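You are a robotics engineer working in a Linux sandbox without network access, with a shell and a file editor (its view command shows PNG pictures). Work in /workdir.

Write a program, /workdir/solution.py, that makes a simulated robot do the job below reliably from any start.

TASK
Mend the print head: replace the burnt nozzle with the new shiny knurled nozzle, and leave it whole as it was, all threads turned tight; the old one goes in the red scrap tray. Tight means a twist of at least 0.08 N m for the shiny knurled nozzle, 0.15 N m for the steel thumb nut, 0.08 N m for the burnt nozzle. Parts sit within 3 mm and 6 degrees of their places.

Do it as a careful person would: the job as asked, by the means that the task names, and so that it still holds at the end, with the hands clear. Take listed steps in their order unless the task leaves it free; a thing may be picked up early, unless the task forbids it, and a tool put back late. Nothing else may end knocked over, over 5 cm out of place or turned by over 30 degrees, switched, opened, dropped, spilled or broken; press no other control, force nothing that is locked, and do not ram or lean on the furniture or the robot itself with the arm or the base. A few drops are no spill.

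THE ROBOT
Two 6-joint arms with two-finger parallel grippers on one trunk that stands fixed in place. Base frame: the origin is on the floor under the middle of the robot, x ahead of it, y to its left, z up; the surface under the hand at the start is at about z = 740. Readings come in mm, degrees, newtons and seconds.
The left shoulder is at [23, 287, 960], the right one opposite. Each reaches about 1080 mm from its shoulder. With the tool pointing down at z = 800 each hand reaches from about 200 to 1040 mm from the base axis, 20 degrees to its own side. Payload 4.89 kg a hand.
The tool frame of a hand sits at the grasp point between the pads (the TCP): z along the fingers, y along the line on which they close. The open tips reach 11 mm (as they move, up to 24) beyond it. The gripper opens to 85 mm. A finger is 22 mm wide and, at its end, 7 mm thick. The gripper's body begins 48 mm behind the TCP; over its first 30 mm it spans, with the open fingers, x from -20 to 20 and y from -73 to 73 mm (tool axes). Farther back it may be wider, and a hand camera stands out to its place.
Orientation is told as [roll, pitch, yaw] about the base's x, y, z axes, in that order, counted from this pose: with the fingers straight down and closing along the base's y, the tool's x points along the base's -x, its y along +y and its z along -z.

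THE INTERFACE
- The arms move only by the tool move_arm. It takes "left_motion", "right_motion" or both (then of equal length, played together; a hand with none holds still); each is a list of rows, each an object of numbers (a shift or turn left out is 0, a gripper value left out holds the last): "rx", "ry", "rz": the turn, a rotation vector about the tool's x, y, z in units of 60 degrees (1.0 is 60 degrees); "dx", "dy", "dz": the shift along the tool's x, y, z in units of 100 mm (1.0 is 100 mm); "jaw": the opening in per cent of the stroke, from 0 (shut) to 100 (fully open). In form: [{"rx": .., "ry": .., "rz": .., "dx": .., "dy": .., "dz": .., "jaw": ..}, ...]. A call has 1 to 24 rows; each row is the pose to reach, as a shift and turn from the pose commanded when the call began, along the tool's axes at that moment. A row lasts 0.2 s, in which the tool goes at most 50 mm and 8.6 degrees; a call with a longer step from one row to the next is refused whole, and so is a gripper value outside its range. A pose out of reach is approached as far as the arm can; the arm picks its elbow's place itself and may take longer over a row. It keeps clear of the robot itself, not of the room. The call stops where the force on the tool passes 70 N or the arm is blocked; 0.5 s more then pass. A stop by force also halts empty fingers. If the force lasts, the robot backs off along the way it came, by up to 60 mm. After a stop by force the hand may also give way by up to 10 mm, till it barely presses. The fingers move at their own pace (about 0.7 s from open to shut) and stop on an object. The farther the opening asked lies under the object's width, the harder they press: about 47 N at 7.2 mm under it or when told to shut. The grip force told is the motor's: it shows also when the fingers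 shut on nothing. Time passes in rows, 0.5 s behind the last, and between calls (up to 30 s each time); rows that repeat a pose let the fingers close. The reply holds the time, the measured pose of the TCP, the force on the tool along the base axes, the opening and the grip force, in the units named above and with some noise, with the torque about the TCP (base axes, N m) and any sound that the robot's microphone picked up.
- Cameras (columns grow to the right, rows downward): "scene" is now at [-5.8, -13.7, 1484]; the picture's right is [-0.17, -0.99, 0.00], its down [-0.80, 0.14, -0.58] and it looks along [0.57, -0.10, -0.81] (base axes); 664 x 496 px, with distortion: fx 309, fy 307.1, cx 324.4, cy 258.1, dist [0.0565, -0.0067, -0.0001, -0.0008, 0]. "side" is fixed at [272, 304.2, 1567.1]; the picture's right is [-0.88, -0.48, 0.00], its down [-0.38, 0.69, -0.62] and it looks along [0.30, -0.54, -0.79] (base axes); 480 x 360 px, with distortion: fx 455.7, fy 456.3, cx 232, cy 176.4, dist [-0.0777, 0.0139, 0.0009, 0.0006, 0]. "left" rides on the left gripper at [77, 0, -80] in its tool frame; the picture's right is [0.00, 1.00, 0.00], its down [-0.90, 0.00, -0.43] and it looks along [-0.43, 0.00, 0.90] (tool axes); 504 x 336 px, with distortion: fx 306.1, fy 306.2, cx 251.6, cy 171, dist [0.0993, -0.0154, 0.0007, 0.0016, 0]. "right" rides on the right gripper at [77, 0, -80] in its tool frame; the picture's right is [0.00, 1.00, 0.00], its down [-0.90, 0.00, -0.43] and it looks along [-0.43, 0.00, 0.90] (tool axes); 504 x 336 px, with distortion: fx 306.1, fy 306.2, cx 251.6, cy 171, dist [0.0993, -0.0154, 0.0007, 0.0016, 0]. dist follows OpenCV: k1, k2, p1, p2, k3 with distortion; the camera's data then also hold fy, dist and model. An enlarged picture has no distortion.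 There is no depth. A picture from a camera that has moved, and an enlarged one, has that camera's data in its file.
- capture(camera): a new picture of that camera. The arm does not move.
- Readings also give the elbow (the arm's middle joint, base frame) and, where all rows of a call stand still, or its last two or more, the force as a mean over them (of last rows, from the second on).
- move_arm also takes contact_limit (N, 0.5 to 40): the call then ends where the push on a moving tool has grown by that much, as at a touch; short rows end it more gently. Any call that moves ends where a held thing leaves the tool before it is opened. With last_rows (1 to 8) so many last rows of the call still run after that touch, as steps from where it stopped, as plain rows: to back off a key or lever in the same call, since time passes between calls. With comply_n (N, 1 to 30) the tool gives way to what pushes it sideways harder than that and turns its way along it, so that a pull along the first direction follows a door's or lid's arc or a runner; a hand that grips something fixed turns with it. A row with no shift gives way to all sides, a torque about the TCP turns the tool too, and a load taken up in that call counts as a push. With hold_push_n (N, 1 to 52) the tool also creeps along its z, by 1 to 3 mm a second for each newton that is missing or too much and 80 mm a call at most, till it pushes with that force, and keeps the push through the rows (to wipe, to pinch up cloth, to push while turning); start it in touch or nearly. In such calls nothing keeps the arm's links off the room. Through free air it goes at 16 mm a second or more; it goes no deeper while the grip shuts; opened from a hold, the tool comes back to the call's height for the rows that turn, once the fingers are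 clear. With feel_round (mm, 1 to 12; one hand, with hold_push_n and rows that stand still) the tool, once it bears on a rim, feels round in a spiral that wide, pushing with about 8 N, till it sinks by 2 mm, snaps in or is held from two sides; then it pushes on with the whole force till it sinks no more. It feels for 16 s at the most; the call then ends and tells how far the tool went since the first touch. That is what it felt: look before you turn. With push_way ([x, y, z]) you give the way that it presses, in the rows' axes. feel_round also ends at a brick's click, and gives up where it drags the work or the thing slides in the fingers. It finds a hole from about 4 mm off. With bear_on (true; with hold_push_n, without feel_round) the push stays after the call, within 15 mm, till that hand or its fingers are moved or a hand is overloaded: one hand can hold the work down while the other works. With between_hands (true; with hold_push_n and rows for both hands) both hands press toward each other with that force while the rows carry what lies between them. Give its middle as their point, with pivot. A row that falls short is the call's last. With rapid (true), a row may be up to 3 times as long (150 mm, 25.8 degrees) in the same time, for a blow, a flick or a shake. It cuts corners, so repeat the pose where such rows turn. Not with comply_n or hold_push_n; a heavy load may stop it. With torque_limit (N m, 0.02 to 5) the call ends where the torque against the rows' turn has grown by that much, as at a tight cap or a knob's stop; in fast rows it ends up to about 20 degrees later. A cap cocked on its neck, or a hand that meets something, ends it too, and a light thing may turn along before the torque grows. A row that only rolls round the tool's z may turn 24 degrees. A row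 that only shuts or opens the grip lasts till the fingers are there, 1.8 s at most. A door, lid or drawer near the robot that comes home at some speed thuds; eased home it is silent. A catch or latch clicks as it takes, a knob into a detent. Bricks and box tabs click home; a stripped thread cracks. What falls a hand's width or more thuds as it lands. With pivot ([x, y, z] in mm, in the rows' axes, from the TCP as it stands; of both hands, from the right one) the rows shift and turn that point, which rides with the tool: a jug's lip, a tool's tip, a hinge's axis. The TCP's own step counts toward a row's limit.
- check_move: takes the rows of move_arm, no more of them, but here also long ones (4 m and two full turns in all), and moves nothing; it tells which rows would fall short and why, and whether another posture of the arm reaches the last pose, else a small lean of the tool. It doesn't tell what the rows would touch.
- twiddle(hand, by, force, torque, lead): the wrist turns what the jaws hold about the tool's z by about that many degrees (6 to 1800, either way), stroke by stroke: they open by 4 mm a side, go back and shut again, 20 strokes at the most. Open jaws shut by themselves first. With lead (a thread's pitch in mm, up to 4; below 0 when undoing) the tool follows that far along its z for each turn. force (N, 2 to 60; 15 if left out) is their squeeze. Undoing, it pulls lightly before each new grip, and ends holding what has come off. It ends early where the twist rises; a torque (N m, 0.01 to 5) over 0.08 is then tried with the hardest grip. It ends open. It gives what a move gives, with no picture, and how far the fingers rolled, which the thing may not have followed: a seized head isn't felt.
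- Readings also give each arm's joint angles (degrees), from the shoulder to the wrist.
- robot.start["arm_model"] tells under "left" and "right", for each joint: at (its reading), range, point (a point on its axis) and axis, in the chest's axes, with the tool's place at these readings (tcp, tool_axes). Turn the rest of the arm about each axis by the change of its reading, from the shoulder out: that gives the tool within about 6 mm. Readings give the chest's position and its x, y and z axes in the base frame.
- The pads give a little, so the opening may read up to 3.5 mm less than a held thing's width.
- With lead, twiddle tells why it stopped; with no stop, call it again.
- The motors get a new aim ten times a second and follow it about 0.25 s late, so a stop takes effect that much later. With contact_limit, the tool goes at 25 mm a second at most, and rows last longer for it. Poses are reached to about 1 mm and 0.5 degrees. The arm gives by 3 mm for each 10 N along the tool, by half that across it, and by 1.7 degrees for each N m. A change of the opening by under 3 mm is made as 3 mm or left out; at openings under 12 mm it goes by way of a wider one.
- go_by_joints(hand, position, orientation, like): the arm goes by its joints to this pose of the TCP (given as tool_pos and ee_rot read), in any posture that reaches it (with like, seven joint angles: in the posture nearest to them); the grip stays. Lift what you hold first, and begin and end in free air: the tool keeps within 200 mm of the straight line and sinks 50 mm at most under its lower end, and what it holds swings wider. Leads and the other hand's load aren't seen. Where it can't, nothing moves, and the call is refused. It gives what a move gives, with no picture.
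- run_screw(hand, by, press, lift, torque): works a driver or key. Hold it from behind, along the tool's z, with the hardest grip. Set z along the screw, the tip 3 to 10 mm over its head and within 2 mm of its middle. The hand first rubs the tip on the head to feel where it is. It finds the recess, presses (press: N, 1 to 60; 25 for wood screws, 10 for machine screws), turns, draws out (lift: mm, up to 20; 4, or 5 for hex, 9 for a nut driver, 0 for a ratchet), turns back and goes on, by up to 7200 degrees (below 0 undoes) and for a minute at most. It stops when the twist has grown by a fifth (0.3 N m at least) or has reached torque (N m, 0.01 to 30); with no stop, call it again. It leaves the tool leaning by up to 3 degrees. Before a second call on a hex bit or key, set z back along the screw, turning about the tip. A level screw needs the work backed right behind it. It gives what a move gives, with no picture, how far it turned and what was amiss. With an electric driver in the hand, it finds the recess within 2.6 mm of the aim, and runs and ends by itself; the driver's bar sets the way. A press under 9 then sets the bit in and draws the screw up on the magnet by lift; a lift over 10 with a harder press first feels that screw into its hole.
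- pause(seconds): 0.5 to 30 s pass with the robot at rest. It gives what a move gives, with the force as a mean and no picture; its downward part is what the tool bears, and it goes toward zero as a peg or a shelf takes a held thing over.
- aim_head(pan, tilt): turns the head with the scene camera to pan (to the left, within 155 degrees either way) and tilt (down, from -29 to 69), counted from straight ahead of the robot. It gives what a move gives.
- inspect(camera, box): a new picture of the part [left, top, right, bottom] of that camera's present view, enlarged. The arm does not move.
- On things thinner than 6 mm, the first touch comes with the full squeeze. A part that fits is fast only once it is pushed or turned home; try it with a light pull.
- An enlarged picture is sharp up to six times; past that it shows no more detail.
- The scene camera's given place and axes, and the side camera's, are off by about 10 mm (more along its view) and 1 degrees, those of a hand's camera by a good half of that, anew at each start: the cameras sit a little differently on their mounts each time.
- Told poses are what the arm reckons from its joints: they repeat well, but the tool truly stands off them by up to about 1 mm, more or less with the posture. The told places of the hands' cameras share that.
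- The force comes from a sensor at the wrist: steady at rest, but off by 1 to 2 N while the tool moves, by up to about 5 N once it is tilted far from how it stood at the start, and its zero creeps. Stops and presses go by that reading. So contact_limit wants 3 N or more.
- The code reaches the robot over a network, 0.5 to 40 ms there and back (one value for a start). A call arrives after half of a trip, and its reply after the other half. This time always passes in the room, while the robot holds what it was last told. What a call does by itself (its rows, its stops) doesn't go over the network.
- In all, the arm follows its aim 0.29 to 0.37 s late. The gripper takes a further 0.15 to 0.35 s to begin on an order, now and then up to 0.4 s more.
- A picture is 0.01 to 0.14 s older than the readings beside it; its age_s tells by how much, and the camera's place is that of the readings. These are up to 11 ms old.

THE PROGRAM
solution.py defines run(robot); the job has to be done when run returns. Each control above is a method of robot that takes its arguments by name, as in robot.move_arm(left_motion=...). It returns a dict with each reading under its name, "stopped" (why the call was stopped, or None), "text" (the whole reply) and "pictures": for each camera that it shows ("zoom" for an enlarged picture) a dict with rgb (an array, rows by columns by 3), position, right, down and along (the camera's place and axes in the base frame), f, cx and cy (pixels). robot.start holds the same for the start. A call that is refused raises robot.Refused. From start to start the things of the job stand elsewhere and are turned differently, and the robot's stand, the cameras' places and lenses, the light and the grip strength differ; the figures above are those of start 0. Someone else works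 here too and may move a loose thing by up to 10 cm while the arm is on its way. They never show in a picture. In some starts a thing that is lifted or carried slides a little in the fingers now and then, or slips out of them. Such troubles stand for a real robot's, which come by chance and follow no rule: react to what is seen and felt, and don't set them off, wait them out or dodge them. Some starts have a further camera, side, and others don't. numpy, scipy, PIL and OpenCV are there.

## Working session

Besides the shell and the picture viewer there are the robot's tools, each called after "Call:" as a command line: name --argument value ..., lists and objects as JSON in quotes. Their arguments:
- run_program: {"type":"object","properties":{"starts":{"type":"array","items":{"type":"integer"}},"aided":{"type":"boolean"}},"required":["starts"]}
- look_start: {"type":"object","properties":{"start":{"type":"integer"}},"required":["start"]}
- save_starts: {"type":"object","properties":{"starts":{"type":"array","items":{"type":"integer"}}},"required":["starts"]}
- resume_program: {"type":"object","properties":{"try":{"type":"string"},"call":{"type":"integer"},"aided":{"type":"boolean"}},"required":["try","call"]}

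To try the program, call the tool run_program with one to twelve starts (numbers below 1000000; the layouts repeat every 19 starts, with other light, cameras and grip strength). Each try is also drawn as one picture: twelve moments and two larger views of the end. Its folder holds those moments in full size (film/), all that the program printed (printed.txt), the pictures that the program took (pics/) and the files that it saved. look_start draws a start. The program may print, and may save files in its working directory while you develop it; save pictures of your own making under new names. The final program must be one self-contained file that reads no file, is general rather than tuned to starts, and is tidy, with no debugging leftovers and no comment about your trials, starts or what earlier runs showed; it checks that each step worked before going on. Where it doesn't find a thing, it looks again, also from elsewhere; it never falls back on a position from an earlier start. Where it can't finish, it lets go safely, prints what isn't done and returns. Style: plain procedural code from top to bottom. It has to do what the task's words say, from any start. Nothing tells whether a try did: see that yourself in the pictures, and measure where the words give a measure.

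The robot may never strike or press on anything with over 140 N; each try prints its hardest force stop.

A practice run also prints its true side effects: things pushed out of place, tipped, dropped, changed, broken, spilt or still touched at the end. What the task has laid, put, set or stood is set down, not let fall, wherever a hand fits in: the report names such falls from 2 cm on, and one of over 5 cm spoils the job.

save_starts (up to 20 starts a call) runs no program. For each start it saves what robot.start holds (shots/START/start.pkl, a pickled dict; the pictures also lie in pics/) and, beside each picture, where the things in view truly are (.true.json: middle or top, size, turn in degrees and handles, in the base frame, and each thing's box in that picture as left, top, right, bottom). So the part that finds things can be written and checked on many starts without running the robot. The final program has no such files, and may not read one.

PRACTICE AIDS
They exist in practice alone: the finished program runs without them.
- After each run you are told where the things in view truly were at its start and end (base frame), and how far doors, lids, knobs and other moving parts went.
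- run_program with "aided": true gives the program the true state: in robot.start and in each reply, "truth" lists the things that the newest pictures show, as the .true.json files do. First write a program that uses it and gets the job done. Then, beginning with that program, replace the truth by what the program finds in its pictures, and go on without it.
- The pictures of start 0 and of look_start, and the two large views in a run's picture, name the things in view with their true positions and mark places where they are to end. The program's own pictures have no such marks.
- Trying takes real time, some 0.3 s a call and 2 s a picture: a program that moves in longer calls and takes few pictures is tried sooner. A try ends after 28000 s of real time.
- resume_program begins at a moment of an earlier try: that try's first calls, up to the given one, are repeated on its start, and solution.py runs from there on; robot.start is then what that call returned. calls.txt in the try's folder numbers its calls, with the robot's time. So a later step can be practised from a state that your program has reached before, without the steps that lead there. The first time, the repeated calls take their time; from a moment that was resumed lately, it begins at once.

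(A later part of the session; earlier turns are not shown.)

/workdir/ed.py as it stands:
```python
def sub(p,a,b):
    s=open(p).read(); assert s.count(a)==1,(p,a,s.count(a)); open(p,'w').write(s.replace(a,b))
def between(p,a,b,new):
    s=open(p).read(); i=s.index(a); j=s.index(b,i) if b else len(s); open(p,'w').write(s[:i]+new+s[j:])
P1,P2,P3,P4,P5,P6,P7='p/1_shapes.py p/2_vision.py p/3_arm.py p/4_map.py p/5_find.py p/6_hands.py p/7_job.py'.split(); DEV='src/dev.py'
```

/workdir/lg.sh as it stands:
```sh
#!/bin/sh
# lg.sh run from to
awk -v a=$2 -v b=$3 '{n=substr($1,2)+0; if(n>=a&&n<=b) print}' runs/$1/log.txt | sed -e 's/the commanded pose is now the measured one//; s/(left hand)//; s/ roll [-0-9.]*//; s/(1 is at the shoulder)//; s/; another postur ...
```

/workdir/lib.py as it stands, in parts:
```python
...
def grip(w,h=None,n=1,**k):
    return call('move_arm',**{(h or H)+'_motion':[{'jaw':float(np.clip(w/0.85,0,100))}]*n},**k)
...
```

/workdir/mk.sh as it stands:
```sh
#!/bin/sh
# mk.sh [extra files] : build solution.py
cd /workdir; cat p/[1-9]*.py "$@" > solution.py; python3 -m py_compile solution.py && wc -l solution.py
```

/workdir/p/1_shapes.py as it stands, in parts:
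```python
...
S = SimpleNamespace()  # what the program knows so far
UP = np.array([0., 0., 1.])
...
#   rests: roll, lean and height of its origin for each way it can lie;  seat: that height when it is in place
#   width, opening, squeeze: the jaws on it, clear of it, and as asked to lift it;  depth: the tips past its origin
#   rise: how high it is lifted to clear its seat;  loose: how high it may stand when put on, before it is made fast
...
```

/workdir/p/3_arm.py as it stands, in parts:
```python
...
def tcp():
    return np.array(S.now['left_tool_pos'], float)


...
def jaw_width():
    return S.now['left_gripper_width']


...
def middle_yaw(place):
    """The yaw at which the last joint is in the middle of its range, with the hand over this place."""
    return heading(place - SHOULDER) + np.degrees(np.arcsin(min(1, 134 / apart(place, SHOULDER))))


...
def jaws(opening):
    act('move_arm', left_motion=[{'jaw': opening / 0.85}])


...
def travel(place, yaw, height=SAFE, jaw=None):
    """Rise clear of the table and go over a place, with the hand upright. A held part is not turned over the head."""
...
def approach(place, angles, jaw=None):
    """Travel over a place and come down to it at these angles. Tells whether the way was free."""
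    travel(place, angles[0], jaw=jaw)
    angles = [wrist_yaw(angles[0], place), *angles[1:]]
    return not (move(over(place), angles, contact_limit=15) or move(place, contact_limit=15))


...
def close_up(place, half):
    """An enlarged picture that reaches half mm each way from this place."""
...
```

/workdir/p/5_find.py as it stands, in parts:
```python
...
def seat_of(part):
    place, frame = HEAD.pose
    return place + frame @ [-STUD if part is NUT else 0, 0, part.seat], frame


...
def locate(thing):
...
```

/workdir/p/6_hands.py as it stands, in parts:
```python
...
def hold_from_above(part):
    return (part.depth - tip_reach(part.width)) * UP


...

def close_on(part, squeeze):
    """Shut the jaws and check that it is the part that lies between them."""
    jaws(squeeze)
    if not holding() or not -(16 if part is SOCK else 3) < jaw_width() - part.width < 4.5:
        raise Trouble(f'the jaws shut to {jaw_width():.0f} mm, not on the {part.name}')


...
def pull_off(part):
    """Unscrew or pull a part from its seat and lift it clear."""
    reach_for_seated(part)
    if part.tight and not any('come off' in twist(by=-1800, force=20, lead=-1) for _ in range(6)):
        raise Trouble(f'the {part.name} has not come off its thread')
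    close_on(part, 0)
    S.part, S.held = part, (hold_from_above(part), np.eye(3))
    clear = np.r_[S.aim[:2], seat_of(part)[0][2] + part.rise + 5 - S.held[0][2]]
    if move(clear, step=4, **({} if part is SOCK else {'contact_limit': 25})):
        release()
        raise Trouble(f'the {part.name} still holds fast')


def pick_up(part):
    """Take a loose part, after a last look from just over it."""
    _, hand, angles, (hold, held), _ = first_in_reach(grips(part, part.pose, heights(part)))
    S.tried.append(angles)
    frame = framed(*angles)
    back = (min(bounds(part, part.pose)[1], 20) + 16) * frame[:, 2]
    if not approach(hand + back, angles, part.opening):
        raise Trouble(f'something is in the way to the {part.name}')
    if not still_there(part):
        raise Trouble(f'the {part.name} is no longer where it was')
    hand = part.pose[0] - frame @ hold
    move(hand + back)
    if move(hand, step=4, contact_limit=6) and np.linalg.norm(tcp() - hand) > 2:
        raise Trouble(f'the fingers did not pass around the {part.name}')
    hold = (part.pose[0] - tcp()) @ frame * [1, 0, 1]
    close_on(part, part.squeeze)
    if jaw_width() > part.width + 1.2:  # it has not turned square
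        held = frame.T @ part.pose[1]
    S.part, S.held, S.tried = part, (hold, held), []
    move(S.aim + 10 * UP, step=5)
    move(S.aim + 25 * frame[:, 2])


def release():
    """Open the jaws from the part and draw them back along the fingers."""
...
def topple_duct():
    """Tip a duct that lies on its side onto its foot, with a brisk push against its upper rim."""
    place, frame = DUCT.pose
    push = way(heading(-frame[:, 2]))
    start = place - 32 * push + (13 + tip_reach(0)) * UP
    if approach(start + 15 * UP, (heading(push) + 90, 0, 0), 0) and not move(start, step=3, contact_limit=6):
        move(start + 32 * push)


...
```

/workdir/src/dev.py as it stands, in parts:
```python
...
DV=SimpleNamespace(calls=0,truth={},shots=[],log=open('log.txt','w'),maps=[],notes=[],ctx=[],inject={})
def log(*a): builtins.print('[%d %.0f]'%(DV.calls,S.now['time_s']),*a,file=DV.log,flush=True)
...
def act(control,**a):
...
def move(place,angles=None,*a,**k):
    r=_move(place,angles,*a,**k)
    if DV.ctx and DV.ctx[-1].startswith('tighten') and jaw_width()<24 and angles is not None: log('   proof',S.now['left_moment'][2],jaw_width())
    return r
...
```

```bash
cd /workdir && ./lg.sh 034_start34 0 175 190 | grep -v still_there; python3 mkres.py 025_start37 337 put_on:SOCK
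```

```text
[10 367] survey [0.13 -0.29 5.27]
[15 385] examine:duct [43. 89. -1.] -> [23.16 98.93 11.1 ] tilt 179.1 az 155 yaw 153.8 q[0.30 0.46 0.11] err [0.13 -0.75 2.13] tt 180
[16 385] first_in_reach score 1.6 hand [20.47 100.26 25.2 ] angles [-26.24 0. 0. ] [3. 0. -14.1] pitch -179.1 yaw 180.0 gap 2.2
[25 408] pick_up:duct [3.15 -0. -13.9 ] pitch -179.1 yaw 180.0 w 40.0 q[] err [-1.04 -0.1 1.68] tt 180
[29 411] check_hold True [3.15 -0. -13.9 ] pitch 177.4 yaw -179.8 w 40.0 gf 58 q[0.42 0.42] err [-0.88 -0.67 3.28] tt 180
[30 411] first_in_reach score 146.4 hand [62.51 90. 24.07] angles [180. 0. 2.61] 
[35 432] move_arm stopped in row 5 : touch F [0.6, -1.7, -0.3] M 0.02 w 40.0 z 766.7
[35 432] release duct low 1.7 at [60.01 89.47 -73.22]
[43 448] examine:duct [37. 89. 2.] -> [59.24 89.59 10.49] tilt 179.5 az -55 yaw -1.1 q[0.21 0.45 0.14] err [-0.86 -0.61 1.78] tt 180
[44 448] first_in_reach score 38.1 hand [57.36 89.63 25.88] angles [-1.1 0. -20. ] [-3.5 0. -15.1] pitch -160.3 yaw 0.0 gap 1.2
[53 470] pick_up:duct [-3.78 -0. -14.81] pitch -160.3 yaw 0.0 w 40.0 q[] err [0.08 -0.43 1.2 ] tt 180
[57 474] check_hold True [-3.78 -0. -14.81] pitch -162.2 yaw -0.3 w 40.0 gf 57 q[0.42 0.42] err [-0.29 -0.36 1.73] tt 160
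[58 474] first_in_reach score 59.9 hand [76.67 72.69 25.34] angles [120. 0. 59.16] 
[63 493] move_arm stopped in row 5 : touch F [0.0, -0.7, 1.0] M 0.07 w 40.0 z 766.9
[63 493] release duct low 0.7 at [83.8 59.63 -63.34]
[72 515] examine:duct [86. 56. 1.] -> None q[0.08 0.12 0.30 0.30 0.12] 
[80 537] survey [0.13 -0.29 5.27]
[80 537] likely_places:duct ([[38.0, 60.0], [98.0, -12.0], [-56.0, 22.0], [-122.0, -114.0], [-114.0, 82.0]], 'true', array([35., 58., 15.]))
[85 553] examine:duct [38. 60. 0.] -> [56.72 53.8 19.86] tilt 89.1 az -95 yaw -5.0 q[0.38 0.28 0.44] err [-0.66 -1.39 -0.37] tt 90
[90 568] topple_duct 
[96 582] examine:duct [35. 56. -4.] -> [58.32 51.28 20.29] tilt 89.0 az -94 yaw -3.8 q[0.44 0.31 0.45] err [-1.16 -0.37 0.28] tt 90
[101 599] topple_duct 
[107 612] examine:duct [36. 53. -3.] -> [56.47 48.44 19.76] tilt 89.4 az -95 yaw -4.9 q[0.44 0.30 0.43] err [-1.08 -0.81 0.3 ] tt 90
[112 629] topple_duct 
[118 641] examine:duct [34. 51. -2.] -> [57.44 47.49 21.32] tilt 90.5 az -94 yaw -3.9 q[0.37 0.29 0.38] err [-1.47 -0.11 4.02] tt 90
[119 641] first_in_reach score -23.1 hand [57.4 49.49 35.59] angles [91.15 0. 20. ] [3. 0. -14.1] pitch -110.5 yaw -96.7 gap 7.6
[126 662] move_arm stopped in row 9 : touch F [-0.3, -0.6, 1.9] M 0.02 w 54.0 z 787.0
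[126 662] >>> get DUCT the fingers did not pass around the duct
[135 681] examine:duct [35. 48. 1.] -> [57.47 47.19 21.22] tilt 88.3 az -94 yaw -8.4 q[0.38 0.29 0.39] err [13.25 -0.79 27.38] tt 90
[140 695] topple_duct 
[146 707] examine:duct [50. 49. 1.] -> [58.99 59.48 12.07] tilt 2.5 az 123 yaw -10.9 q[0.45 0.26] err [-0.67 -0.89 1.78] tt 0
[147 707] first_in_reach score 0.1 hand [60.96 59.1 26.34] angles [-10.93 0. 20. ] [3. 0. -14.1] pitch -21.7 yaw 0.1 gap 1.1
[156 727] pick_up:duct [2.82 0. -14.33] pitch -21.7 yaw 0.1 w 40.0 q[] err [0.11 -0.83 1.4 ] tt 0
[160 731] check_hold True [2.82 0. -14.33] pitch -22.3 yaw 0.2 w 40.0 gf 58 q[0.47 0.46] err [0.67 -0.25 1.4 ] tt 20
[161 731] first_in_reach score 96.6 hand [50.59 98.44 25.64] angles [120. 0. 22.27] 
[166 750] move_arm stopped in row 5 : touch F [-0.1, -1.6, 0.6] M 0.05 w 40.0 z 768.3
[166 750] release duct low 1.8 at [52.02 96.36 -71.92]
[175 771] examine:duct [63. 77. 2.] -> [51.97 96.11 11.99] tilt 2.2 az 13 yaw 121.5 q[0.49 0.31] err [0.4 -0.89 2.12] tt 0
1386 solution.py ['thumb nut', 'cooling duct', 'silicone sock', 'scrap tray', 'burnt nozzle', 'new nozzle']
```

Call:
resume_program --try "025_start37" --call 337 --aided true

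```text
start 37: the program ran to its end; ended at 1182 s after 102 calls; force stops 0; side effects: none; picture: runs/035_start37/film.png
truly, at the start (base frame, mm): cooling duct middle [465.0, -10.0, 824.0], turned -90.0 degrees; shiny knurled nozzle middle [411.0, 123.0, 747.0], turned 65.0 degrees; silicone sock middle [465.0, 13.0, 831.0], turned -90.0 degrees; steel thumb nut middle [465.0, -41.0, 826.0], turned -90.0 degrees; burnt nozzle middle [465.0, 13.0, 831.0], turned -90.0 degrees; red scrap tray top [345.0, 80.0, 744.0], turned -90.0 degrees; ring gear middle [510.0, -240.0, 746.0], turned -90.0 degrees; sun gear middle [392.0, -230.0, 776.0], turned -90.0 degrees; print head leaflet middle [756.0, -73.0, 873.0], turned -87.0 degrees; hand crank middle [390.0, -327.0, 757.0], turned -94.0 degrees; planet gear middle [323.0, -195.0, 751.0], turned -90.0 degrees; nozzle stand middle [350.0, -95.0, 752.0], turned -90.0 degrees; planet gear middle [323.0, -270.0, 751.0], turned -79.0 degrees; gearbox base middle [505.0, -426.0, 769.0], turned -90.0 degrees; planet gear middle [323.0, -345.0, 751.0], turned -68.0 degrees
truly, at the end (base frame, mm): cooling duct middle [598.0, 123.0, 750.0], turned -109.0 degrees; shiny knurled nozzle middle [465.0, 13.0, 831.0], turned 48.0 degrees; silicone sock middle [498.0, 85.0, 752.0], turned 172.0 degrees; steel thumb nut middle [522.0, -43.0, 747.0], turned 79.0 degrees; burnt nozzle middle [357.0, 57.0, 756.0], turned -126.0 degrees; red scrap tray top [342.0, 82.0, 744.0], turned -89.0 degrees; scrap tray middle [342.0, 82.0, 752.0], turned -89.0 degrees; nozzle stand middle [350.0, -95.0, 752.0], turned -90.0 degrees; print head leaflet middle [756.0, -73.0, 873.0], turned -87.0 degrees; brass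 thumb nut middle [395.0, -565.0, 748.0], turned 90.0 degrees; skate bearing middle [320.0, -583.0, 755.0], turned -90.0 degrees; skate bearing middle [320.0, -529.0, 755.0], turned -90.0 degrees; brass thumb nut middle [395.0, -625.0, 748.0], turned 90.0 degrees; shaft cap middle [390.0, -500.0, 747.0], turned 90.0 degrees; bearing stand middle [320.0, -610.0, 748.0], turned -90.0 degrees; three-armed cover middle [509.0, -627.0, 751.0], turned -82.0 degrees
[79] put_on SOCK stopped in row 1 (left hand): the held thing left the tool; the commanded pose is now the measured one
[98] put_on SOCK stopped in row 2 (left hand): the held thing left the tool; the commanded pose is now the measured one
```

```bash
cd /workdir && ./lg.sh 035_start37 0 175 190 | grep -v still_there
```

```text
[10 1019] survey [0.06 -0.2 5.34]
[14 1026] examine:sock [157. 0. -0.] -> [156.21 0.45 13.82] tilt 96.1 az 9 yaw 154.2 q[0.22 0.67] err [1.03 0.32 0.06] tt 96
[15 1026] first_in_reach score 12.4 hand [153.24 -0.03 29.4 ] angles [9.26 0. 0. ] [3. 0. -15.57] pitch 96.1 yaw 145.0 gap 9.7
[24 1042] pick_up:sock [2.98 -0. -16.08] pitch 96.1 yaw 144.6 w 29.6 q[] err [0.97 -0.53 0.05] tt 96
[27 1045] check_hold True [2.98 -0. -16.08] pitch 96.1 yaw 144.6 w 29.6 gf 45 q[] err [0.69 -0.39 -0.25] tt 96
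[28 1045] first_in_reach score 162.7 hand [116. -33.34 30.63] angles [270. 0. -6.06] 
[33 1062] move_arm stopped in row 6 : touch F [-1.6, -0.4, 1.3] M 0.02 w 29.6 z 770.9
[33 1062] release sock low -0.0 at [116.07 -38.11 -75.08]
[41 1072] examine:sock [116. -39. -0.] -> [117.08 -39.14 15.17] tilt 96.1 az -91 yaw 165.3 q[0.27 0.25 0.64] err [0.25 -0.02 1.4 ] tt 96
[42 1072] first_in_reach score 54.4 hand [116.95 -48.83 27.7 ] angles [89.24 0. -35. ] [0.75 0. -15.82] pitch -61.1 yaw 138.5 gap 9.7
[51 1088] pick_up:sock [0.81 0. -15.25] pitch -61.1 yaw 138.3 w 29.2 q[] err [-1.37 -0.36 2.94] tt 96
[54 1092] check_hold True [0.81 0. -15.25] pitch -61.1 yaw 138.3 w 29.2 gf 45 q[] err [-1.13 -0.11 3.06] tt 61
[55 1092] first_in_reach score 31.5 hand [24. 100.96 20.31] angles [90. 0. 61.08] 
[60 1107] move_arm stopped in row 4 : touch F [-2.6, -0.5, 0.8] M 0.32 w 29.2 z 762.5
[60 1107] release sock low 1.9 at [23.91 87.8 -75.93]
[68 1122] examine:sock [24. 88. 2.] -> [24.1 85.39 12.12] tilt 0.5 az 59 yaw 2.8 q[0.82 0.39] err [0.28 0.15 1.07] tt 0
[69 1122] first_in_reach score 14.5 hand [24.1 85.39 31.7 ] angles [40. 0. 0.] [-0. -0. -19.57] pitch 0.5 yaw -37.2 gap 15.7
[79 1142] move_arm stopped in row 1 : the held thing left the tool; F [-0.9, -0.6, 0.0] M 0.0 w 13.9 z 802.0
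[79 1142] >>> put_on SOCK stopped in row 1 : the held thing left the tool; 
[87 1154] examine:sock [23. 86. 0.] -> [22.9 86.04 12.05] tilt 0.6 az 54 yaw -3.1 q[0.82 0.38] err [0.08 -0.19 1. ] tt 0
[88 1154] first_in_reach score 14.6 hand [22.9 86.04 31.63] angles [40. 0. 0.] [-0. -0. -19.57] pitch 0.6 yaw -43.1 gap 15.6
[98 1177] move_arm stopped in row 2 : the held thing left the tool; F [-1.2, -0.7, 0.3] M -0.01 w 13.9 z 807.1
[98 1177] >>> put_on SOCK stopped in row 2 : the held thing left the tool; 
```

```bash
cd /workdir; grep -n "squeeze" p_bak23/1_shapes.py p_bak25/1_shapes.py | grep -i "25.9\|26\." ; ./lg.sh 035_start37 68 102 230; grep -h "pick_up:sil\|check_hold.* w 1[0-9]\.[0-9] gf [0-9] \|check_hold.*q\[\]" runs/02[345]*/log.txt | cut -c1-170 | tail -40
```

```text
p_bak23/1_shapes.py:109:    width=25.9, opening=42, squeeze=16, depth=4., rise=29, loose=8, tight=None, pose=None)
p_bak25/1_shapes.py:109:    width=25.9, opening=42, squeeze=14, depth=4., rise=29, loose=8, tight=None, pose=None)
[68 1122] examine:sock [24. 88. 2.] -> [24.1 85.39 12.12] tilt 0.5 az 59 yaw 2.8 q[0.82 0.39] err [0.28 0.15 1.07] tt 0
[69 1122] first_in_reach score 14.5 hand [24.1 85.39 31.7 ] angles [40. 0. 0.] [-0. -0. -19.57] pitch 0.5 yaw -37.2 gap 15.7
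[74 1135] still_there:sock True q[0.82] err [0.05 0.28 1.07] tt 0
[79 1142] move_arm stopped in row 1 : the held thing left the tool; F [-0.9, -0.6, 0.0] M 0.0 w 13.9 z 802.0
[79 1142] >>> put_on SOCK stopped in row 1 : the held thing left the tool; 
[87 1154] examine:sock [23. 86. 0.] -> [22.9 86.04 12.05] tilt 0.6 az 54 yaw -3.1 q[0.82 0.38] err [0.08 -0.19 1. ] tt 0
[88 1154] first_in_reach score 14.6 hand [22.9 86.04 31.63] angles [40. 0. 0.] [-0. -0. -19.57] pitch 0.6 yaw -43.1 gap 15.6
[93 1167] still_there:sock True q[0.84] err [0.17 0.02 1. ] tt 0
[98 1177] move_arm stopped in row 2 : the held thing left the tool; F [-1.2, -0.7, 0.3] M -0.01 w 13.9 z 807.1
[98 1177] >>> put_on SOCK stopped in row 2 : the held thing left the tool; 
[204 778] check_hold True [  0.4    0.   -19.36] pitch 0.6 roll 0.2 yaw -3.6 w 16.3 gf 7 q[] err [ 1.25 -0.37 -0.01] truetilt 0
[99 367] check_hold True [ -0.    -0.   -19.57] pitch 0.0 roll 0.0 yaw 0.0 w 25.6 gf 48 q[] err [ 0.39 -0.17  0.78] truetilt 0
[198 781] pick_up:silicone sock [  0.2   -0.   -19.62] pitch -0.0 roll 0.3 yaw 9.5 w 15.7 q[] err [-0.29 -0.26  1.33] truetilt 1
[202 786] check_hold True [  0.2   -0.   -19.62] pitch -0.0 roll 0.3 yaw 9.5 w 15.7 gf 9 q[] err [-0.15 -0.01  1.23] truetilt 1
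[97 357] check_hold True [ -0.    -0.   -19.57] pitch 0.0 roll 0.0 yaw 0.0 w 25.2 gf 55 q[] err [-0.25  0.11  0.57] truetilt 0
[250 842] pick_up:silicone sock [ -0.19  -0.   -19.75] pitch -0.0 roll 0.2 yaw -8.4 w 15.6 q[] err [-0.13 -0.06  0.7 ] truetilt 0
[254 847] check_hold True [ -0.19  -0.   -19.75] pitch -0.0 roll 0.2 yaw -8.4 w 15.6 gf 8 q[] err [-0.26 -0.24  1.1 ] truetilt 0
[98 360] check_hold True [ -0.    -0.   -19.57] pitch 0.0 roll 0.0 yaw 0.0 w 25.2 gf 44 q[] err [0.34 0.36 0.97] truetilt 0
[226 795] pick_up:silicone sock [  0.    0.  -19.4] pitch 0.8 roll 0.2 yaw -46.9 w 15.9 q[] err [-0.25 -0.24  1.35] truetilt 0
[230 800] check_hold True [  0.    0.  -19.4] pitch 0.8 roll 0.2 yaw -46.9 w 15.9 gf 6 q[] err [-0.18  0.45  1.25] truetilt 0
[99 381] check_hold True [ -0.    -0.   -19.57] pitch 0.0 roll 0.0 yaw 0.0 w 25.1 gf 56 q[] err [-0.03 -0.5   0.08] truetilt 0
[200 802] pick_up:silicone sock [ -0.69   0.   -19.26] pitch 0.3 roll -0.5 yaw -112.6 w 15.5 q[] err [-0.5  -0.02  1.39] truetilt 0
[204 810] check_hold True [ -0.69   0.   -19.26] pitch 0.3 roll -0.5 yaw -112.6 w 15.5 gf 7 q[] err [ 0.28 -0.75  4.1 ] truetilt 1
[99 359] check_hold True [ -0.    -0.   -19.57] pitch 0.0 roll 0.0 yaw 0.0 w 26.0 gf 57 q[] err [-0.15 -0.23  0.58] truetilt 0
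[202 778] pick_up:silicone sock [ -0.58  -0.   -19.65] pitch 0.0 roll 0.5 yaw 48.9 w 15.6 q[] err [-0.41 -0.11  1.7 ] truetilt 0
[206 784] check_hold True [ -0.58  -0.   -19.65] pitch 0.0 roll 0.5 yaw 48.9 w 15.6 gf 9 q[] err [-0.44  0.28  2.1 ] truetilt 0
[144 462] check_hold True [ -0.    -0.   -19.57] pitch 0.0 roll 0.0 yaw 0.0 w 25.2 gf 58 q[] err [0.08 0.22 0.07] truetilt 0
[323 1014] pick_up:silicone sock [ -0.22  -0.   -19.21] pitch -0.1 roll 0.2 yaw -6.6 w 15.6 q[] err [0.66 0.44 0.74] truetilt 0
[327 1020] check_hold True [ -0.22  -0.   -19.21] pitch -0.1 roll 0.2 yaw -6.6 w 15.6 gf 8 q[] err [0.26 0.1  0.94] truetilt 0
[112 402] check_hold True [ -0.    -0.   -19.57] pitch 0.0 roll 0.0 yaw 0.0 w 25.5 gf 44 q[] err [0.22 0.4  0.38] truetilt 0
[469 1330] pick_up:silicone sock [  0.45   0.   -19.51] pitch 0.3 roll 0.0 yaw -33.0 w 14.5 q[] err [ 0.23 -0.29  1.84] truetilt 0
[506 1389] pick_up:silicone sock [  3.33   0.   -15.37] pitch 74.2 roll -0.2 yaw -2.2 w 29.6 q[] err [-0.39  0.21  0.25] truetilt 96
[509 1393] check_hold True [  3.33   0.   -15.37] pitch 74.2 roll -0.2 yaw -2.2 w 29.6 gf 45 q[] err [ 0.23 -0.78  0.11] truetilt 76
[103 361] check_hold True [ -0.    -0.   -19.57] pitch 0.0 roll 0.0 yaw 0.0 w 25.6 gf 49 q[] err [0.12 0.42 0.07] truetilt 0
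[115 396] check_hold True [ -0.    -0.   -19.57] pitch 0.0 roll 0.0 yaw 0.0 w 25.1 gf 50 q[] err [-0.13 -1.07  0.78] truetilt 0
[94 373] check_hold True [ -0.    -0.   -19.57] pitch 0.0 roll 0.0 yaw 0.0 w 25.9 gf 59 q[] err [-0.5  -0.47  0.77] truetilt 0
[118 399] check_hold True [ -0.    -0.   -19.57] pitch 0.0 roll 0.0 yaw 0.0 w 25.9 gf 56 q[] err [-0.05 -0.02  0.08] truetilt 0
[111 393] check_hold True [ -0.    -0.   -19.57] pitch 0.0 roll 0.0 yaw 0.0 w 26.0 gf 45 q[] err [1.19 0.73 0.68] truetilt 1
[347 1016] pick_up:silicone sock [  3.1   -0.   -15.72] pitch 96.0 roll -0.0 yaw 145.3 w 29.6 q[] err [1.09 0.31 0.02] truetilt 96
[349 1019] check_hold True [  3.1   -0.   -15.72] pitch 96.0 roll -0.0 yaw 145.3 w 29.6 gf 45 q[] err [ 1.03 -0.7   0.52] truetilt 96
[372 1057] pick_up:silicone sock [  0.59  -0.   -16.11] pitch -60.8 roll 0.3 yaw 168.3 w 28.7 q[] err [-0.64 -0.48  2.33] truetilt 96
[375 1061] check_hold True [  0.59  -0.   -16.11] pitch -60.8 roll 0.3 yaw 168.3 w 28.7 gf 45 q[] err [-1.07 -0.4   2.42] truetilt 61
[411 1123] pick_up:silicone sock [  3.2    0.   -15.34] pitch -95.8 roll 0.0 yaw -42.1 w 25.2 q[] err [-0.13 -0.01  2.1 ] truetilt 96
[413 1126] check_hold True [  3.2    0.   -15.34] pitch -95.8 roll 0.0 yaw -42.1 w 25.2 gf 43 q[] err [-0.33 -0.13  1.2 ] truetilt 96
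[438 1174] pick_up:silicone sock [  1.19  -0.   -15.48] pitch -60.7 roll 0.9 yaw 167.1 w 28.7 q[] err [-0.7  -0.    3.12] truetilt 96
[441 1178] check_hold True [  1.19  -0.   -15.48] pitch -60.7 roll 0.9 yaw 167.1 w 28.7 gf 45 q[] err [-0.64  0.47  3.23] truetilt 60
[483 1247] check_hold True [ -0.4  -0.  -19.2] pitch -0.1 roll 0.1 yaw 33.8 w 15.6 gf 9 q[] err [ 0.58 -0.55 10.55] truetilt 0
[520 1304] check_hold True [ -0.02   0.   -19.56] pitch -0.0 roll 0.1 yaw 26.6 w 16.0 gf 8 q[] err [0.25 0.34 8.38] truetilt 0
[544 1339] pick_up:silicone sock [ -0.66   0.   -20.  ] pitch -0.1 roll -0.0 yaw 25.8 w 15.6 q[] err [ 0.04 -0.34  0.45] truetilt 0
[548 1344] check_hold True [ -0.66   0.   -20.  ] pitch -0.1 roll -0.0 yaw 25.8 w 15.6 gf 10 q[] err [0.28 0.48 1.35] truetilt 0
```

```bash
cd /workdir && ls runs/035_start37 runs/035_start37/film | head -40; tail -30 runs/035_start37/calls.txt | cut -c1-250
```

```text
runs/035_start37:
calls.txt
data.pkl
film
film.png
log.txt
pics
printed.txt
solution.py

runs/035_start37/film:
00_0s.png
01_33s.png
02_49s.png
03_73s.png
04_267s.png
05_316s.png
06_394s.png
07_514s.png
08_668s.png
09_826s.png
10_983s.png
11_1182s.png
410 1134.8 s move_arm
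411 1134.8 s inspect
412 1135.9 s move_arm
413 1138.5 s move_arm
414 1139.7 s move_arm
415 1141.6 s move_arm
416 1142.3 s move_arm
417 1143.3 s move_arm
418 1144.4 s move_arm
419 1145.6 s move_arm
420 1146.8 s move_arm
421 1150.2 s move_arm
422 1150.2 s inspect
423 1154.1 s move_arm
424 1154.1 s inspect
425 1155.6 s check_move
426 1160.4 s move_arm
427 1161.8 s move_arm
428 1164.3 s move_arm
429 1167.1 s move_arm
430 1167.1 s inspect
431 1168.2 s move_arm
432 1170.8 s move_arm
433 1173.4 s move_arm
434 1176.3 s move_arm
435 1177.3 s move_arm
436 1178.3 s move_arm
437 1179.5 s move_arm
438 1180.7 s move_arm
439 1181.9 s move_arm
```

```bash
cd /workdir && for r in runs/*; do s=$(grep -h -A4 "name='silicone sock'" $r/solution.py 2>/dev/null | grep -o "squeeze=[0-9.]*" | head -1); echo -n "$(basename $r):$s "; done; echo; ls src; grep -n -i "sock" src/*.py | grep -i "jaw\|grip\|squeez" | cut -c1-200 | head -20; ./lg.sh 025_start37 470 560 200
```

```text
002_start1: 003_start1: 004_start1: 005_start1: 006_start1: 007_start1: 008_start1: 009_start1: 010_start1: 011_start1: 012_start1: 013_start1: 014_start0: 014_start10: 014_start11: 014_start12: 014_start2: 014_start3: 014_start4: 014_start5: 014_start6: 014_start7: 014_start8: 014_start9: 015_start0: 015_start10: 015_start3: 015_start7: 016_start0: 016_start13: 016_start14: 016_start15: 016_start16: 016_start17: 016_start18: 016_start3: 017_start15: 018_start3: 019_start14:squeeze=21 020_start0:squeeze=21 020_start14:squeeze=21 021_start0:squeeze=21 022_start0:squeeze=21 022_start14:squeeze=21 023_start0:squeeze=16 023_start14:squeeze=16 023_start17:squeeze=16 023_start2:squeeze=16 024_start20:squeeze=14 024_start23:squeeze=14 024_start24:squeeze=14 024_start25:squeeze=14 024_start27:squeeze=14 024_start28:squeeze=14 024_start29:squeeze=14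 024_start30:squeeze=14 025_start30:squeeze=14 025_start31:squeeze=14 025_start32:squeeze=14 025_start34:squeeze=14 025_start35:squeeze=14 025_start37:squeeze=14 026_start35:squeeze=14 027_start35:squeeze=14 028_start37:squeeze=14 029_start32:squeeze=14 030_start32:squeeze=14 031_start32:squeeze=14 032_start32:squeeze=14 033_start32:squeeze=14 034_start34:squeeze=14 035_start37:squeeze=14 
a1.py
accx.py
dev.py
drop.py
dropx.py
fit.py
res.py
src/a1.py:233:    over(SOCK,S.head,az,740+78); jaws(0); inhand('seated',SOCK,20)
src/a1.py:275:    p=S.head+(S.head*0+tcp()-T(SOCK)[0])*[1,1,0]; p[2]=grip_z(SOCK,740+78)
src/a1.py:278:    jaws(42); fly(S.head+(103+24+8)*UP); jaws(10); lower(740+103+24-15,limit=30); log('pressed',tcp()[2]-24,S.now['left_contact_force'],T(SOCK))
src/a1.py:279:    travel(S.head,az,jaw=42); zoom('head sock',mid+85*UP,45); log(T(SOCK))
src/dropx.py:15:            over(name,c,yaw,740); jaws(0 if name!=SOCK else 21)
[472 1231] examine:sock [118. -39. -0.] -> [117.38 -38.84 12.1 ] tilt 0.2 az 102 yaw -6.2 q[0.82 0.40] err [0.57 -0.08 1.05] tt 0
[473 1231] first_in_reach score 14.9 hand [117.38 -38.84 31.67] angles [-40. 0. 0.] [-0. -0. -19.57] pitch -0.1 yaw 33.8
[477 1237] still_there:sock True q[0.83] err [0.68 -0.01 1.05] tt 0
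[481 1244] move_arm stopped in row 4 : the held thing left the tool; F [-1.0, -0.2, 0.0] M -0.01 w 16.3 z 781.5
[481 1244] >>> Could not press on the sock: stopped in row 4 : the held thing left the tool; .
[483 1247] check_hold True [-0.4 -0. -19.2] pitch -0.1 yaw 33.8 w 15.6 gf 9 q[] err [0.58 -0.55 10.55] tt 0
[484 1247] first_in_reach score 58.4 hand [116.22 -38.39 31.23] angles [300. 0. 0.14] 
[488 1256] move_arm stopped in row 20 : touch F [-1.2, -0.4, 1.3] M 0.0 w 15.6 z 781.0
[488 1256] release sock low 9.4 at [116.43 -38.39 -68.5 ]
[497 1267] examine:sock [116. -38. 9.] -> None q[0.81 0.40] 
[505 1280] survey [0.06 -0.19 5.37]
[505 1280] likely_places:sock ([[118.0, -40.0], [124.0, 90.0], [-114.0, -108.0], [74.0, -202.0], [-144.0, -206.0]], 'true', array([116., -38., 12.]))
[509 1288] examine:sock [118. -40. 0.] -> [116.21 -38.51 12.34] tilt 0.1 az 81 yaw 6.6 q[0.81 0.39] err [0.39 -0.75 1.29] tt 0
[510 1288] first_in_reach score 14.9 hand [116.21 -38.51 31.91] angles [-20. 0. 0.] [-0. -0. -19.57] pitch -0.0 yaw 26.6
[514 1294] still_there:sock True q[0.83] err [0.58 -0.43 1.29] tt 0
[518 1301] move_arm stopped in row 3 : the held thing left the tool; F [-1.1, -0.5, 0.5] M -0.01 w 21.9 z 779.3
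[518 1301] >>> Could not press on the sock: stopped in row 3 : the held thing left the tool; .
[520 1304] check_hold True [-0.02 0. -19.56] pitch -0.0 yaw 26.6 w 16.0 gf 8 q[] err [0.25 0.34 8.38] tt 0
[521 1304] first_in_reach score 58.1 hand [116.01 -38.02 31.59] angles [300. 0. 0.02] 
[525 1314] move_arm stopped in row 21 : touch F [-1.5, -0.3, 1.6] M 0.0 w 16.0 z 779.9
[525 1314] release sock low 8.0 at [116.42 -38.1 -69.96]
[534 1325] examine:sock [116. -38. 8.] -> [116.58 -38.16 12.2 ] tilt 0.1 az -177 yaw 5.8 q[0.80 0.39] err [0.76 -0.39 1.15] tt 0
[535 1325] first_in_reach score 14.9 hand [116.58 -38.16 31.78] angles [-20. 0. 0.] [-0. -0. -19.57] pitch -0.1 yaw 25.8
[539 1330] still_there:sock True q[0.83] err [0.69 -0.35 1.15] tt 0
[544 1339] pick_up:sock [-0.66 0. -20. ] pitch -0.1 yaw 25.8 w 15.6 q[] err [0.04 -0.34 0.45] tt 0
[548 1344] check_hold True [-0.66 0. -20. ] pitch -0.1 yaw 25.8 w 15.6 gf 10 q[] err [0.28 0.48 1.35] tt 0
[550 1349] release sock low 79.3 at [0.19 0.06 1.4 ]
[556 1360] move_arm heard: snap F [-8.2, 4.9, 32.4] M 0.0 w 9.5 z 867.1
```

```bash
cd /workdir && python3 mkres.py 035_start37 68 socktest:SOCK && cat >> src/res.py <<'E'
def socktest(p):
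    for sq in (14,14,10,10,5,0,0):
        locate(p)
        hand=p.pose[0]-hold_from_above(p)
        approach(hand+30*UP,(middle_yaw(hand),0,0),42); move(hand,step=4)
        jaws(sq); out=[(jaw_width(),S.now['left_finger_force'])]
        for _ in range(2): act('move_arm',left_motion=[{}]*2); out.append((jaw_width(),S.now['left_finger_force']))
        try:
            move(S.aim+10*UP,step=5); out.append((jaw_width(),S.now['left_finger_force']))
            move(S.aim+25*UP); out.append((jaw_width(),S.now['left_finger_force']))
        except Trouble as e: out.append(str(e)[:60])
        close_up(tcp()-20*UP,30); t=DV.truth['silicone sock']
        log('SQ',sq,out,'rel',np.array(t['centre'])-tcp(),t['size'],t['tilt'])
        move(hand,step=3,contact_limit=5); jaws(45); move(hand+40*UP)
E
./mk.sh src/dev.py src/res.py; sed -n 403,407p runs/035_start37/calls.txt
```

```text
1386 solution.py ['silicone sock']
1400 solution.py
403 1117.6 s inspect
404 1122.0 s move_arm
405 1122.0 s inspect
406 1123.3 s check_move
407 1128.1 s move_arm
```

Call:
resume_program --try "035_start37" --call 405 --aided true

```text
start 37: the program ran to its end; ended at 1362 s after 142 calls; force stops 0; side effects: none; picture: runs/036_start37/film.png
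truly, at the start (base frame, mm): cooling duct middle [465.0, -10.0, 824.0], turned -90.0 degrees; shiny knurled nozzle middle [411.0, 123.0, 747.0], turned 65.0 degrees; silicone sock middle [465.0, 13.0, 831.0], turned -90.0 degrees; steel thumb nut middle [465.0, -41.0, 826.0], turned -90.0 degrees; burnt nozzle middle [465.0, 13.0, 831.0], turned -90.0 degrees; red scrap tray top [345.0, 80.0, 744.0], turned -90.0 degrees; ring gear middle [510.0, -240.0, 746.0], turned -90.0 degrees; sun gear middle [392.0, -230.0, 776.0], turned -90.0 degrees; print head leaflet middle [756.0, -73.0, 873.0], turned -87.0 degrees; hand crank middle [390.0, -327.0, 757.0], turned -94.0 degrees; planet gear middle [323.0, -195.0, 751.0], turned -90.0 degrees; nozzle stand middle [350.0, -95.0, 752.0], turned -90.0 degrees; planet gear middle [323.0, -270.0, 751.0], turned -79.0 degrees; gearbox base middle [505.0, -426.0, 769.0], turned -90.0 degrees; planet gear middle [323.0, -345.0, 751.0], turned -68.0 degrees
truly, at the end (base frame, mm): cooling duct middle [598.0, 123.0, 750.0], turned -109.0 degrees; shiny knurled nozzle middle [465.0, 13.0, 831.0], turned 48.0 degrees; silicone sock middle [490.0, 99.0, 752.0], turned 173.0 degrees; steel thumb nut middle [522.0, -43.0, 747.0], turned 79.0 degrees; burnt nozzle middle [357.0, 57.0, 756.0], turned -126.0 degrees; red scrap tray top [342.0, 82.0, 744.0], turned -89.0 degrees; scrap tray middle [342.0, 82.0, 752.0], turned -89.0 degrees; nozzle stand middle [350.0, -95.0, 752.0], turned -90.0 degrees; print head leaflet middle [756.0, -73.0, 873.0], turned -87.0 degrees; planet gear middle [323.0, -195.0, 751.0], turned -90.0 degrees; ring gear middle [510.0, -240.0, 746.0], turned -90.0 degrees; sun gear middle [392.0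, -230.0, 776.0], turned -90.0 degrees; brass thumb nut middle [395.0, -565.0, 748.0], turned 90.0 degrees; skate bearing middle [320.0, -583.0, 755.0], turned -90.0 degrees; skate bearing middle [320.0, -529.0, 755.0], turned -90.0 degrees; brass thumb nut middle [395.0, -625.0, 748.0], turned 90.0 degrees
```

```bash
cd /workdir && grep "SQ\|>>>" runs/036*/log.txt | cut -c1-260
```

```text
[25 1164] SQ 14 [(16.0, 8.5), (15.1, 9.8), (15.1, 9.5), (15.1, 10.2), (15.1, 10.1)] rel [ -0.5   0.4 -22.1] [30.0, 30.0, 25.0] 0
[44 1196] SQ 14 [(16.0, 8.1), (16.0, 8.4), (16.0, 8.3), (16.0, 7.6), (16.0, 7.8)] rel [ -0.5   0.6 -22.8] [30.0, 30.0, 25.0] 0
[63 1228] SQ 10 [(13.3, 24.1), (13.3, 23.7), (13.3, 24.2), (13.3, 23.6), (13.3, 24.1)] rel [ -0.8  -0.1 -21.9] [30.0, 30.0, 25.0] 0
[82 1260] SQ 10 [(13.3, 22.3), (13.3, 21.8), (13.3, 21.8), (13.3, 21.5), (13.3, 21.3)] rel [ -1.4   0.4 -22.9] [30.0, 30.0, 25.0] 0
[101 1292] SQ 5 [(12.8, 35.5), (12.8, 35.8), (12.8, 35.7), (12.8, 35.4), (12.8, 35.1)] rel [ -1.8   0.7 -22. ] [30.0, 30.0, 25.0] 0
[120 1324] SQ 0 [(12.4, 44.5), (12.4, 44.8), (12.4, 44.7), (12.4, 45.0), (12.4, 44.7)] rel [ -0.2   0.2 -22.2] [30.0, 30.0, 25.0] 0
[139 1356] SQ 0 [(12.4, 45.1), (12.4, 45.3), (12.4, 44.9), (12.4, 45.1), (12.4, 44.6)] rel [ -0.7   0.7 -22.5] [30.0, 30.0, 25.0] 0
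[142 1362] >>> Done socktest SOCK
```

```bash
cd /workdir && python3 mkres.py 035_start37 68 socktest:SOCK && cat >> src/res.py <<'E'
def socktest(p):
    for sq in (14,14,14,14,14,14,0,0,0,0,0,0):
        locate(p); p.squeeze=sq; S.tried=[]; z=p.pose[0].copy(); out='ok'
        try: pick_up(p)
        except Trouble as e: out=str(e)[:70]
        close_up(tcp()-20*UP,30); t=DV.truth['silicone sock']
        log('SQ',sq,out,jaw_width(),S.now['left_finger_force'],'rel',np.array(t['centre'])-tcp(),t['tilt'])
        if out=='ok': move(z-hold_from_above(p),step=3,contact_limit=5)
        jaws(45); S.part=S.held=None; move(S.aim+40*UP)
    locate(p); pick_up(p); home=seat_of(p)[0]-S.held[0]
    travel(home,S.angles[0]); move(home+33*UP); move(home-3*UP,step=2,contact_limit=15)
    close_up(tcp()-20*UP,30); t=DV.truth['silicone sock']
    log('SQ seat',tcp()-home,jaw_width(),S.now['left_contact_force'],np.array(t['centre'])-seat_of(p)[0],t['tilt'])
    release(); close_up(tcp()-40*UP,30); t=DV.truth['silicone sock']; log('SQ released',np.array(t['centre'])-seat_of(p)[0],t['tilt'])
E
sed -i 's/-(16 if part is SOCK else 3)/-(16 if part is SOCK else 3)/' p/6_hands.py; ./mk.sh src/dev.py src/res.py
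```

```text
1386 solution.py ['silicone sock']
1400 solution.py
```

Call:
resume_program --try "035_start37" --call 405 --aided true

```text
start 37: the program ran to its end; ended at 1576 s after 282 calls; force stops 0; side effects: none; picture: runs/037_start37/film.png
truly, at the start (base frame, mm): cooling duct middle [465.0, -10.0, 824.0], turned -90.0 degrees; shiny knurled nozzle middle [411.0, 123.0, 747.0], turned 65.0 degrees; silicone sock middle [465.0, 13.0, 831.0], turned -90.0 degrees; steel thumb nut middle [465.0, -41.0, 826.0], turned -90.0 degrees; burnt nozzle middle [465.0, 13.0, 831.0], turned -90.0 degrees; red scrap tray top [345.0, 80.0, 744.0], turned -90.0 degrees; ring gear middle [510.0, -240.0, 746.0], turned -90.0 degrees; sun gear middle [392.0, -230.0, 776.0], turned -90.0 degrees; print head leaflet middle [756.0, -73.0, 873.0], turned -87.0 degrees; hand crank middle [390.0, -327.0, 757.0], turned -94.0 degrees; planet gear middle [323.0, -195.0, 751.0], turned -90.0 degrees; nozzle stand middle [350.0, -95.0, 752.0], turned -90.0 degrees; planet gear middle [323.0, -270.0, 751.0], turned -79.0 degrees; gearbox base middle [505.0, -426.0, 769.0], turned -90.0 degrees; planet gear middle [323.0, -345.0, 751.0], turned -68.0 degrees
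truly, at the end (base frame, mm): cooling duct middle [598.0, 123.0, 750.0], turned -109.0 degrees; shiny knurled nozzle middle [465.0, 13.0, 831.0], turned 48.0 degrees; silicone sock middle [465.0, 13.0, 832.0], turned 173.0 degrees; steel thumb nut middle [522.0, -43.0, 747.0], turned 79.0 degrees; burnt nozzle middle [357.0, 57.0, 756.0], turned -126.0 degrees; red scrap tray top [342.0, 82.0, 744.0], turned -89.0 degrees; scrap tray middle [342.0, 82.0, 752.0], turned -89.0 degrees; nozzle stand middle [350.0, -95.0, 752.0], turned -90.0 degrees; sun gear middle [392.0, -230.0, 776.0], turned -90.0 degrees; planet gear middle [323.0, -195.0, 751.0], turned -90.0 degrees; ring gear middle [510.0, -240.0, 746.0], turned -90.0 degrees; print head leaflet middle [756.0, -73.0, 873.0], turned -87.0 degrees; planet gear middle [323.0, -270.0, 751.0], turned -79.0 degrees; brass thumb nut middle [395.0, -565.0, 748.0], turned 90.0 degrees; skate bearing middle [320.0, -583.0, 755.0], turned -90.0 degrees; skate bearing middle [320.0, -529.0, 755.0], turned -90.0 degrees
```

```bash
cd /workdir && grep "SQ\|>>>" runs/037*/log.txt | cut -c1-200; tail -8 runs/037*/log.txt | cut -c1-200
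```

```text
[26 1162] SQ 14 ok 15.1 10.3 rel [ -0.6   0.2 -22.8] 0
[47 1195] SQ 14 ok 15.6 10.1 rel [ -0.1   0.5 -21.7] 0
[67 1231] SQ 14 stopped in row 4 (left hand): the held thing left the tool; the comman 12.8 34.5 rel [ -0.8   0.1 -33.4] 1
[86 1260] SQ 14 ok 15.1 10.9 rel [  0.1   0.1 -21.9] 0
[107 1293] SQ 14 ok 16.0 8.9 rel [  0.9   0.3 -22.3] 0
[128 1328] SQ 14 ok 15.6 10.5 rel [ -0.1   0.6 -23.6] 0
[149 1364] SQ 0 ok 12.4 45.0 rel [ -0.9   0.  -23. ] 0
[169 1396] SQ 0 ok 12.8 44.7 rel [ -0.6   0.6 -22.3] 0
[189 1426] SQ 0 ok 12.8 44.9 rel [ -0.7  -0.3 -21.7] 0
[210 1459] SQ 0 ok 12.4 44.7 rel [ -0.3   0.8 -22.6] 0
[231 1494] SQ 0 ok 12.8 45.0 rel [ -0.4   0.  -23. ] 0
[252 1528] SQ 0 ok 12.8 45.2 rel [ -0.2   0.4 -21.7] 0
[279 1574] SQ seat [0.46 0.14 3.94] 26.0 [-0.2, -0.2, 2.2] [-0.18  0.24  1.7 ] 0
[282 1576] SQ released [-0.18  0.24  1.7 ] 0
[282 1576] >>> Done socktest SOCK
[262 1543] first_in_reach score 14.7 hand [35.57 85.13 33.61] angles [20.  0.  0.] [ -0.    -0.   -19.57] pitch -0.4 roll 0.3 yaw -13.3 gap 13.0
[267 1556] still_there:silicone sock True q[0.79] err [0.04 0.2  2.99] truetilt 0
[272 1564] pick_up:silicone sock [  0.04  -0.   -19.06] pitch -0.4 roll 0.3 yaw -13.3 w 12.8 q[] err [-0.3  -0.51  3.19] truetilt 0
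[278 1574]     move_arm stopped in row 20 (left hand): touch F [-0.2, -0.2, 2.2] M 0.0 w 26.0 z 853.3
[279 1574] SQ seat [0.46 0.14 3.94] 26.0 [-0.2, -0.2, 2.2] [-0.18  0.24  1.7 ] 0
[279 1574] release silicone sock low 81.7 at [0.58 0.09 3.94]
[282 1576] SQ released [-0.18  0.24  1.7 ] 0
[282 1576] >>> Done socktest SOCK
```

```bash
cd /workdir && python3 - <<'E'
from ed import *
import re
s=open(P1).read(); s=re.sub(r"squeeze=\d+, ","",s); open(P1,'w').write(s)
sub(P1,"#   width, opening, squeeze: the jaws on it, clear of it, and as asked to lift it;  depth: the tips past its origin","#   width, opening: the jaws on it and clear of it;  depth: how far the finger tips go past its origin")
sub(P6,'''def close_on(part, squeeze):
    """Shut the jaws and check that it is the part that lies between them."""
    jaws(squeeze)''','''def close_on(part):
    """Shut the jaws and check that it is the part that lies between them; the sock gives in their grip."""
    jaws(0)''')
sub(P6,"close_on(part, 0)","close_on(part)")
sub(P6,"close_on(part, part.squeeze)","close_on(part)")
sub(P7,"close_on(part, 0)","close_on(part)")
sub(P6,"move(start + 32 * push)","move(start + 46 * push, step=48)")
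E
grep -n squeeze p/*.py; ./mk.sh src/dev.py
```

```text
1364 solution.py
```

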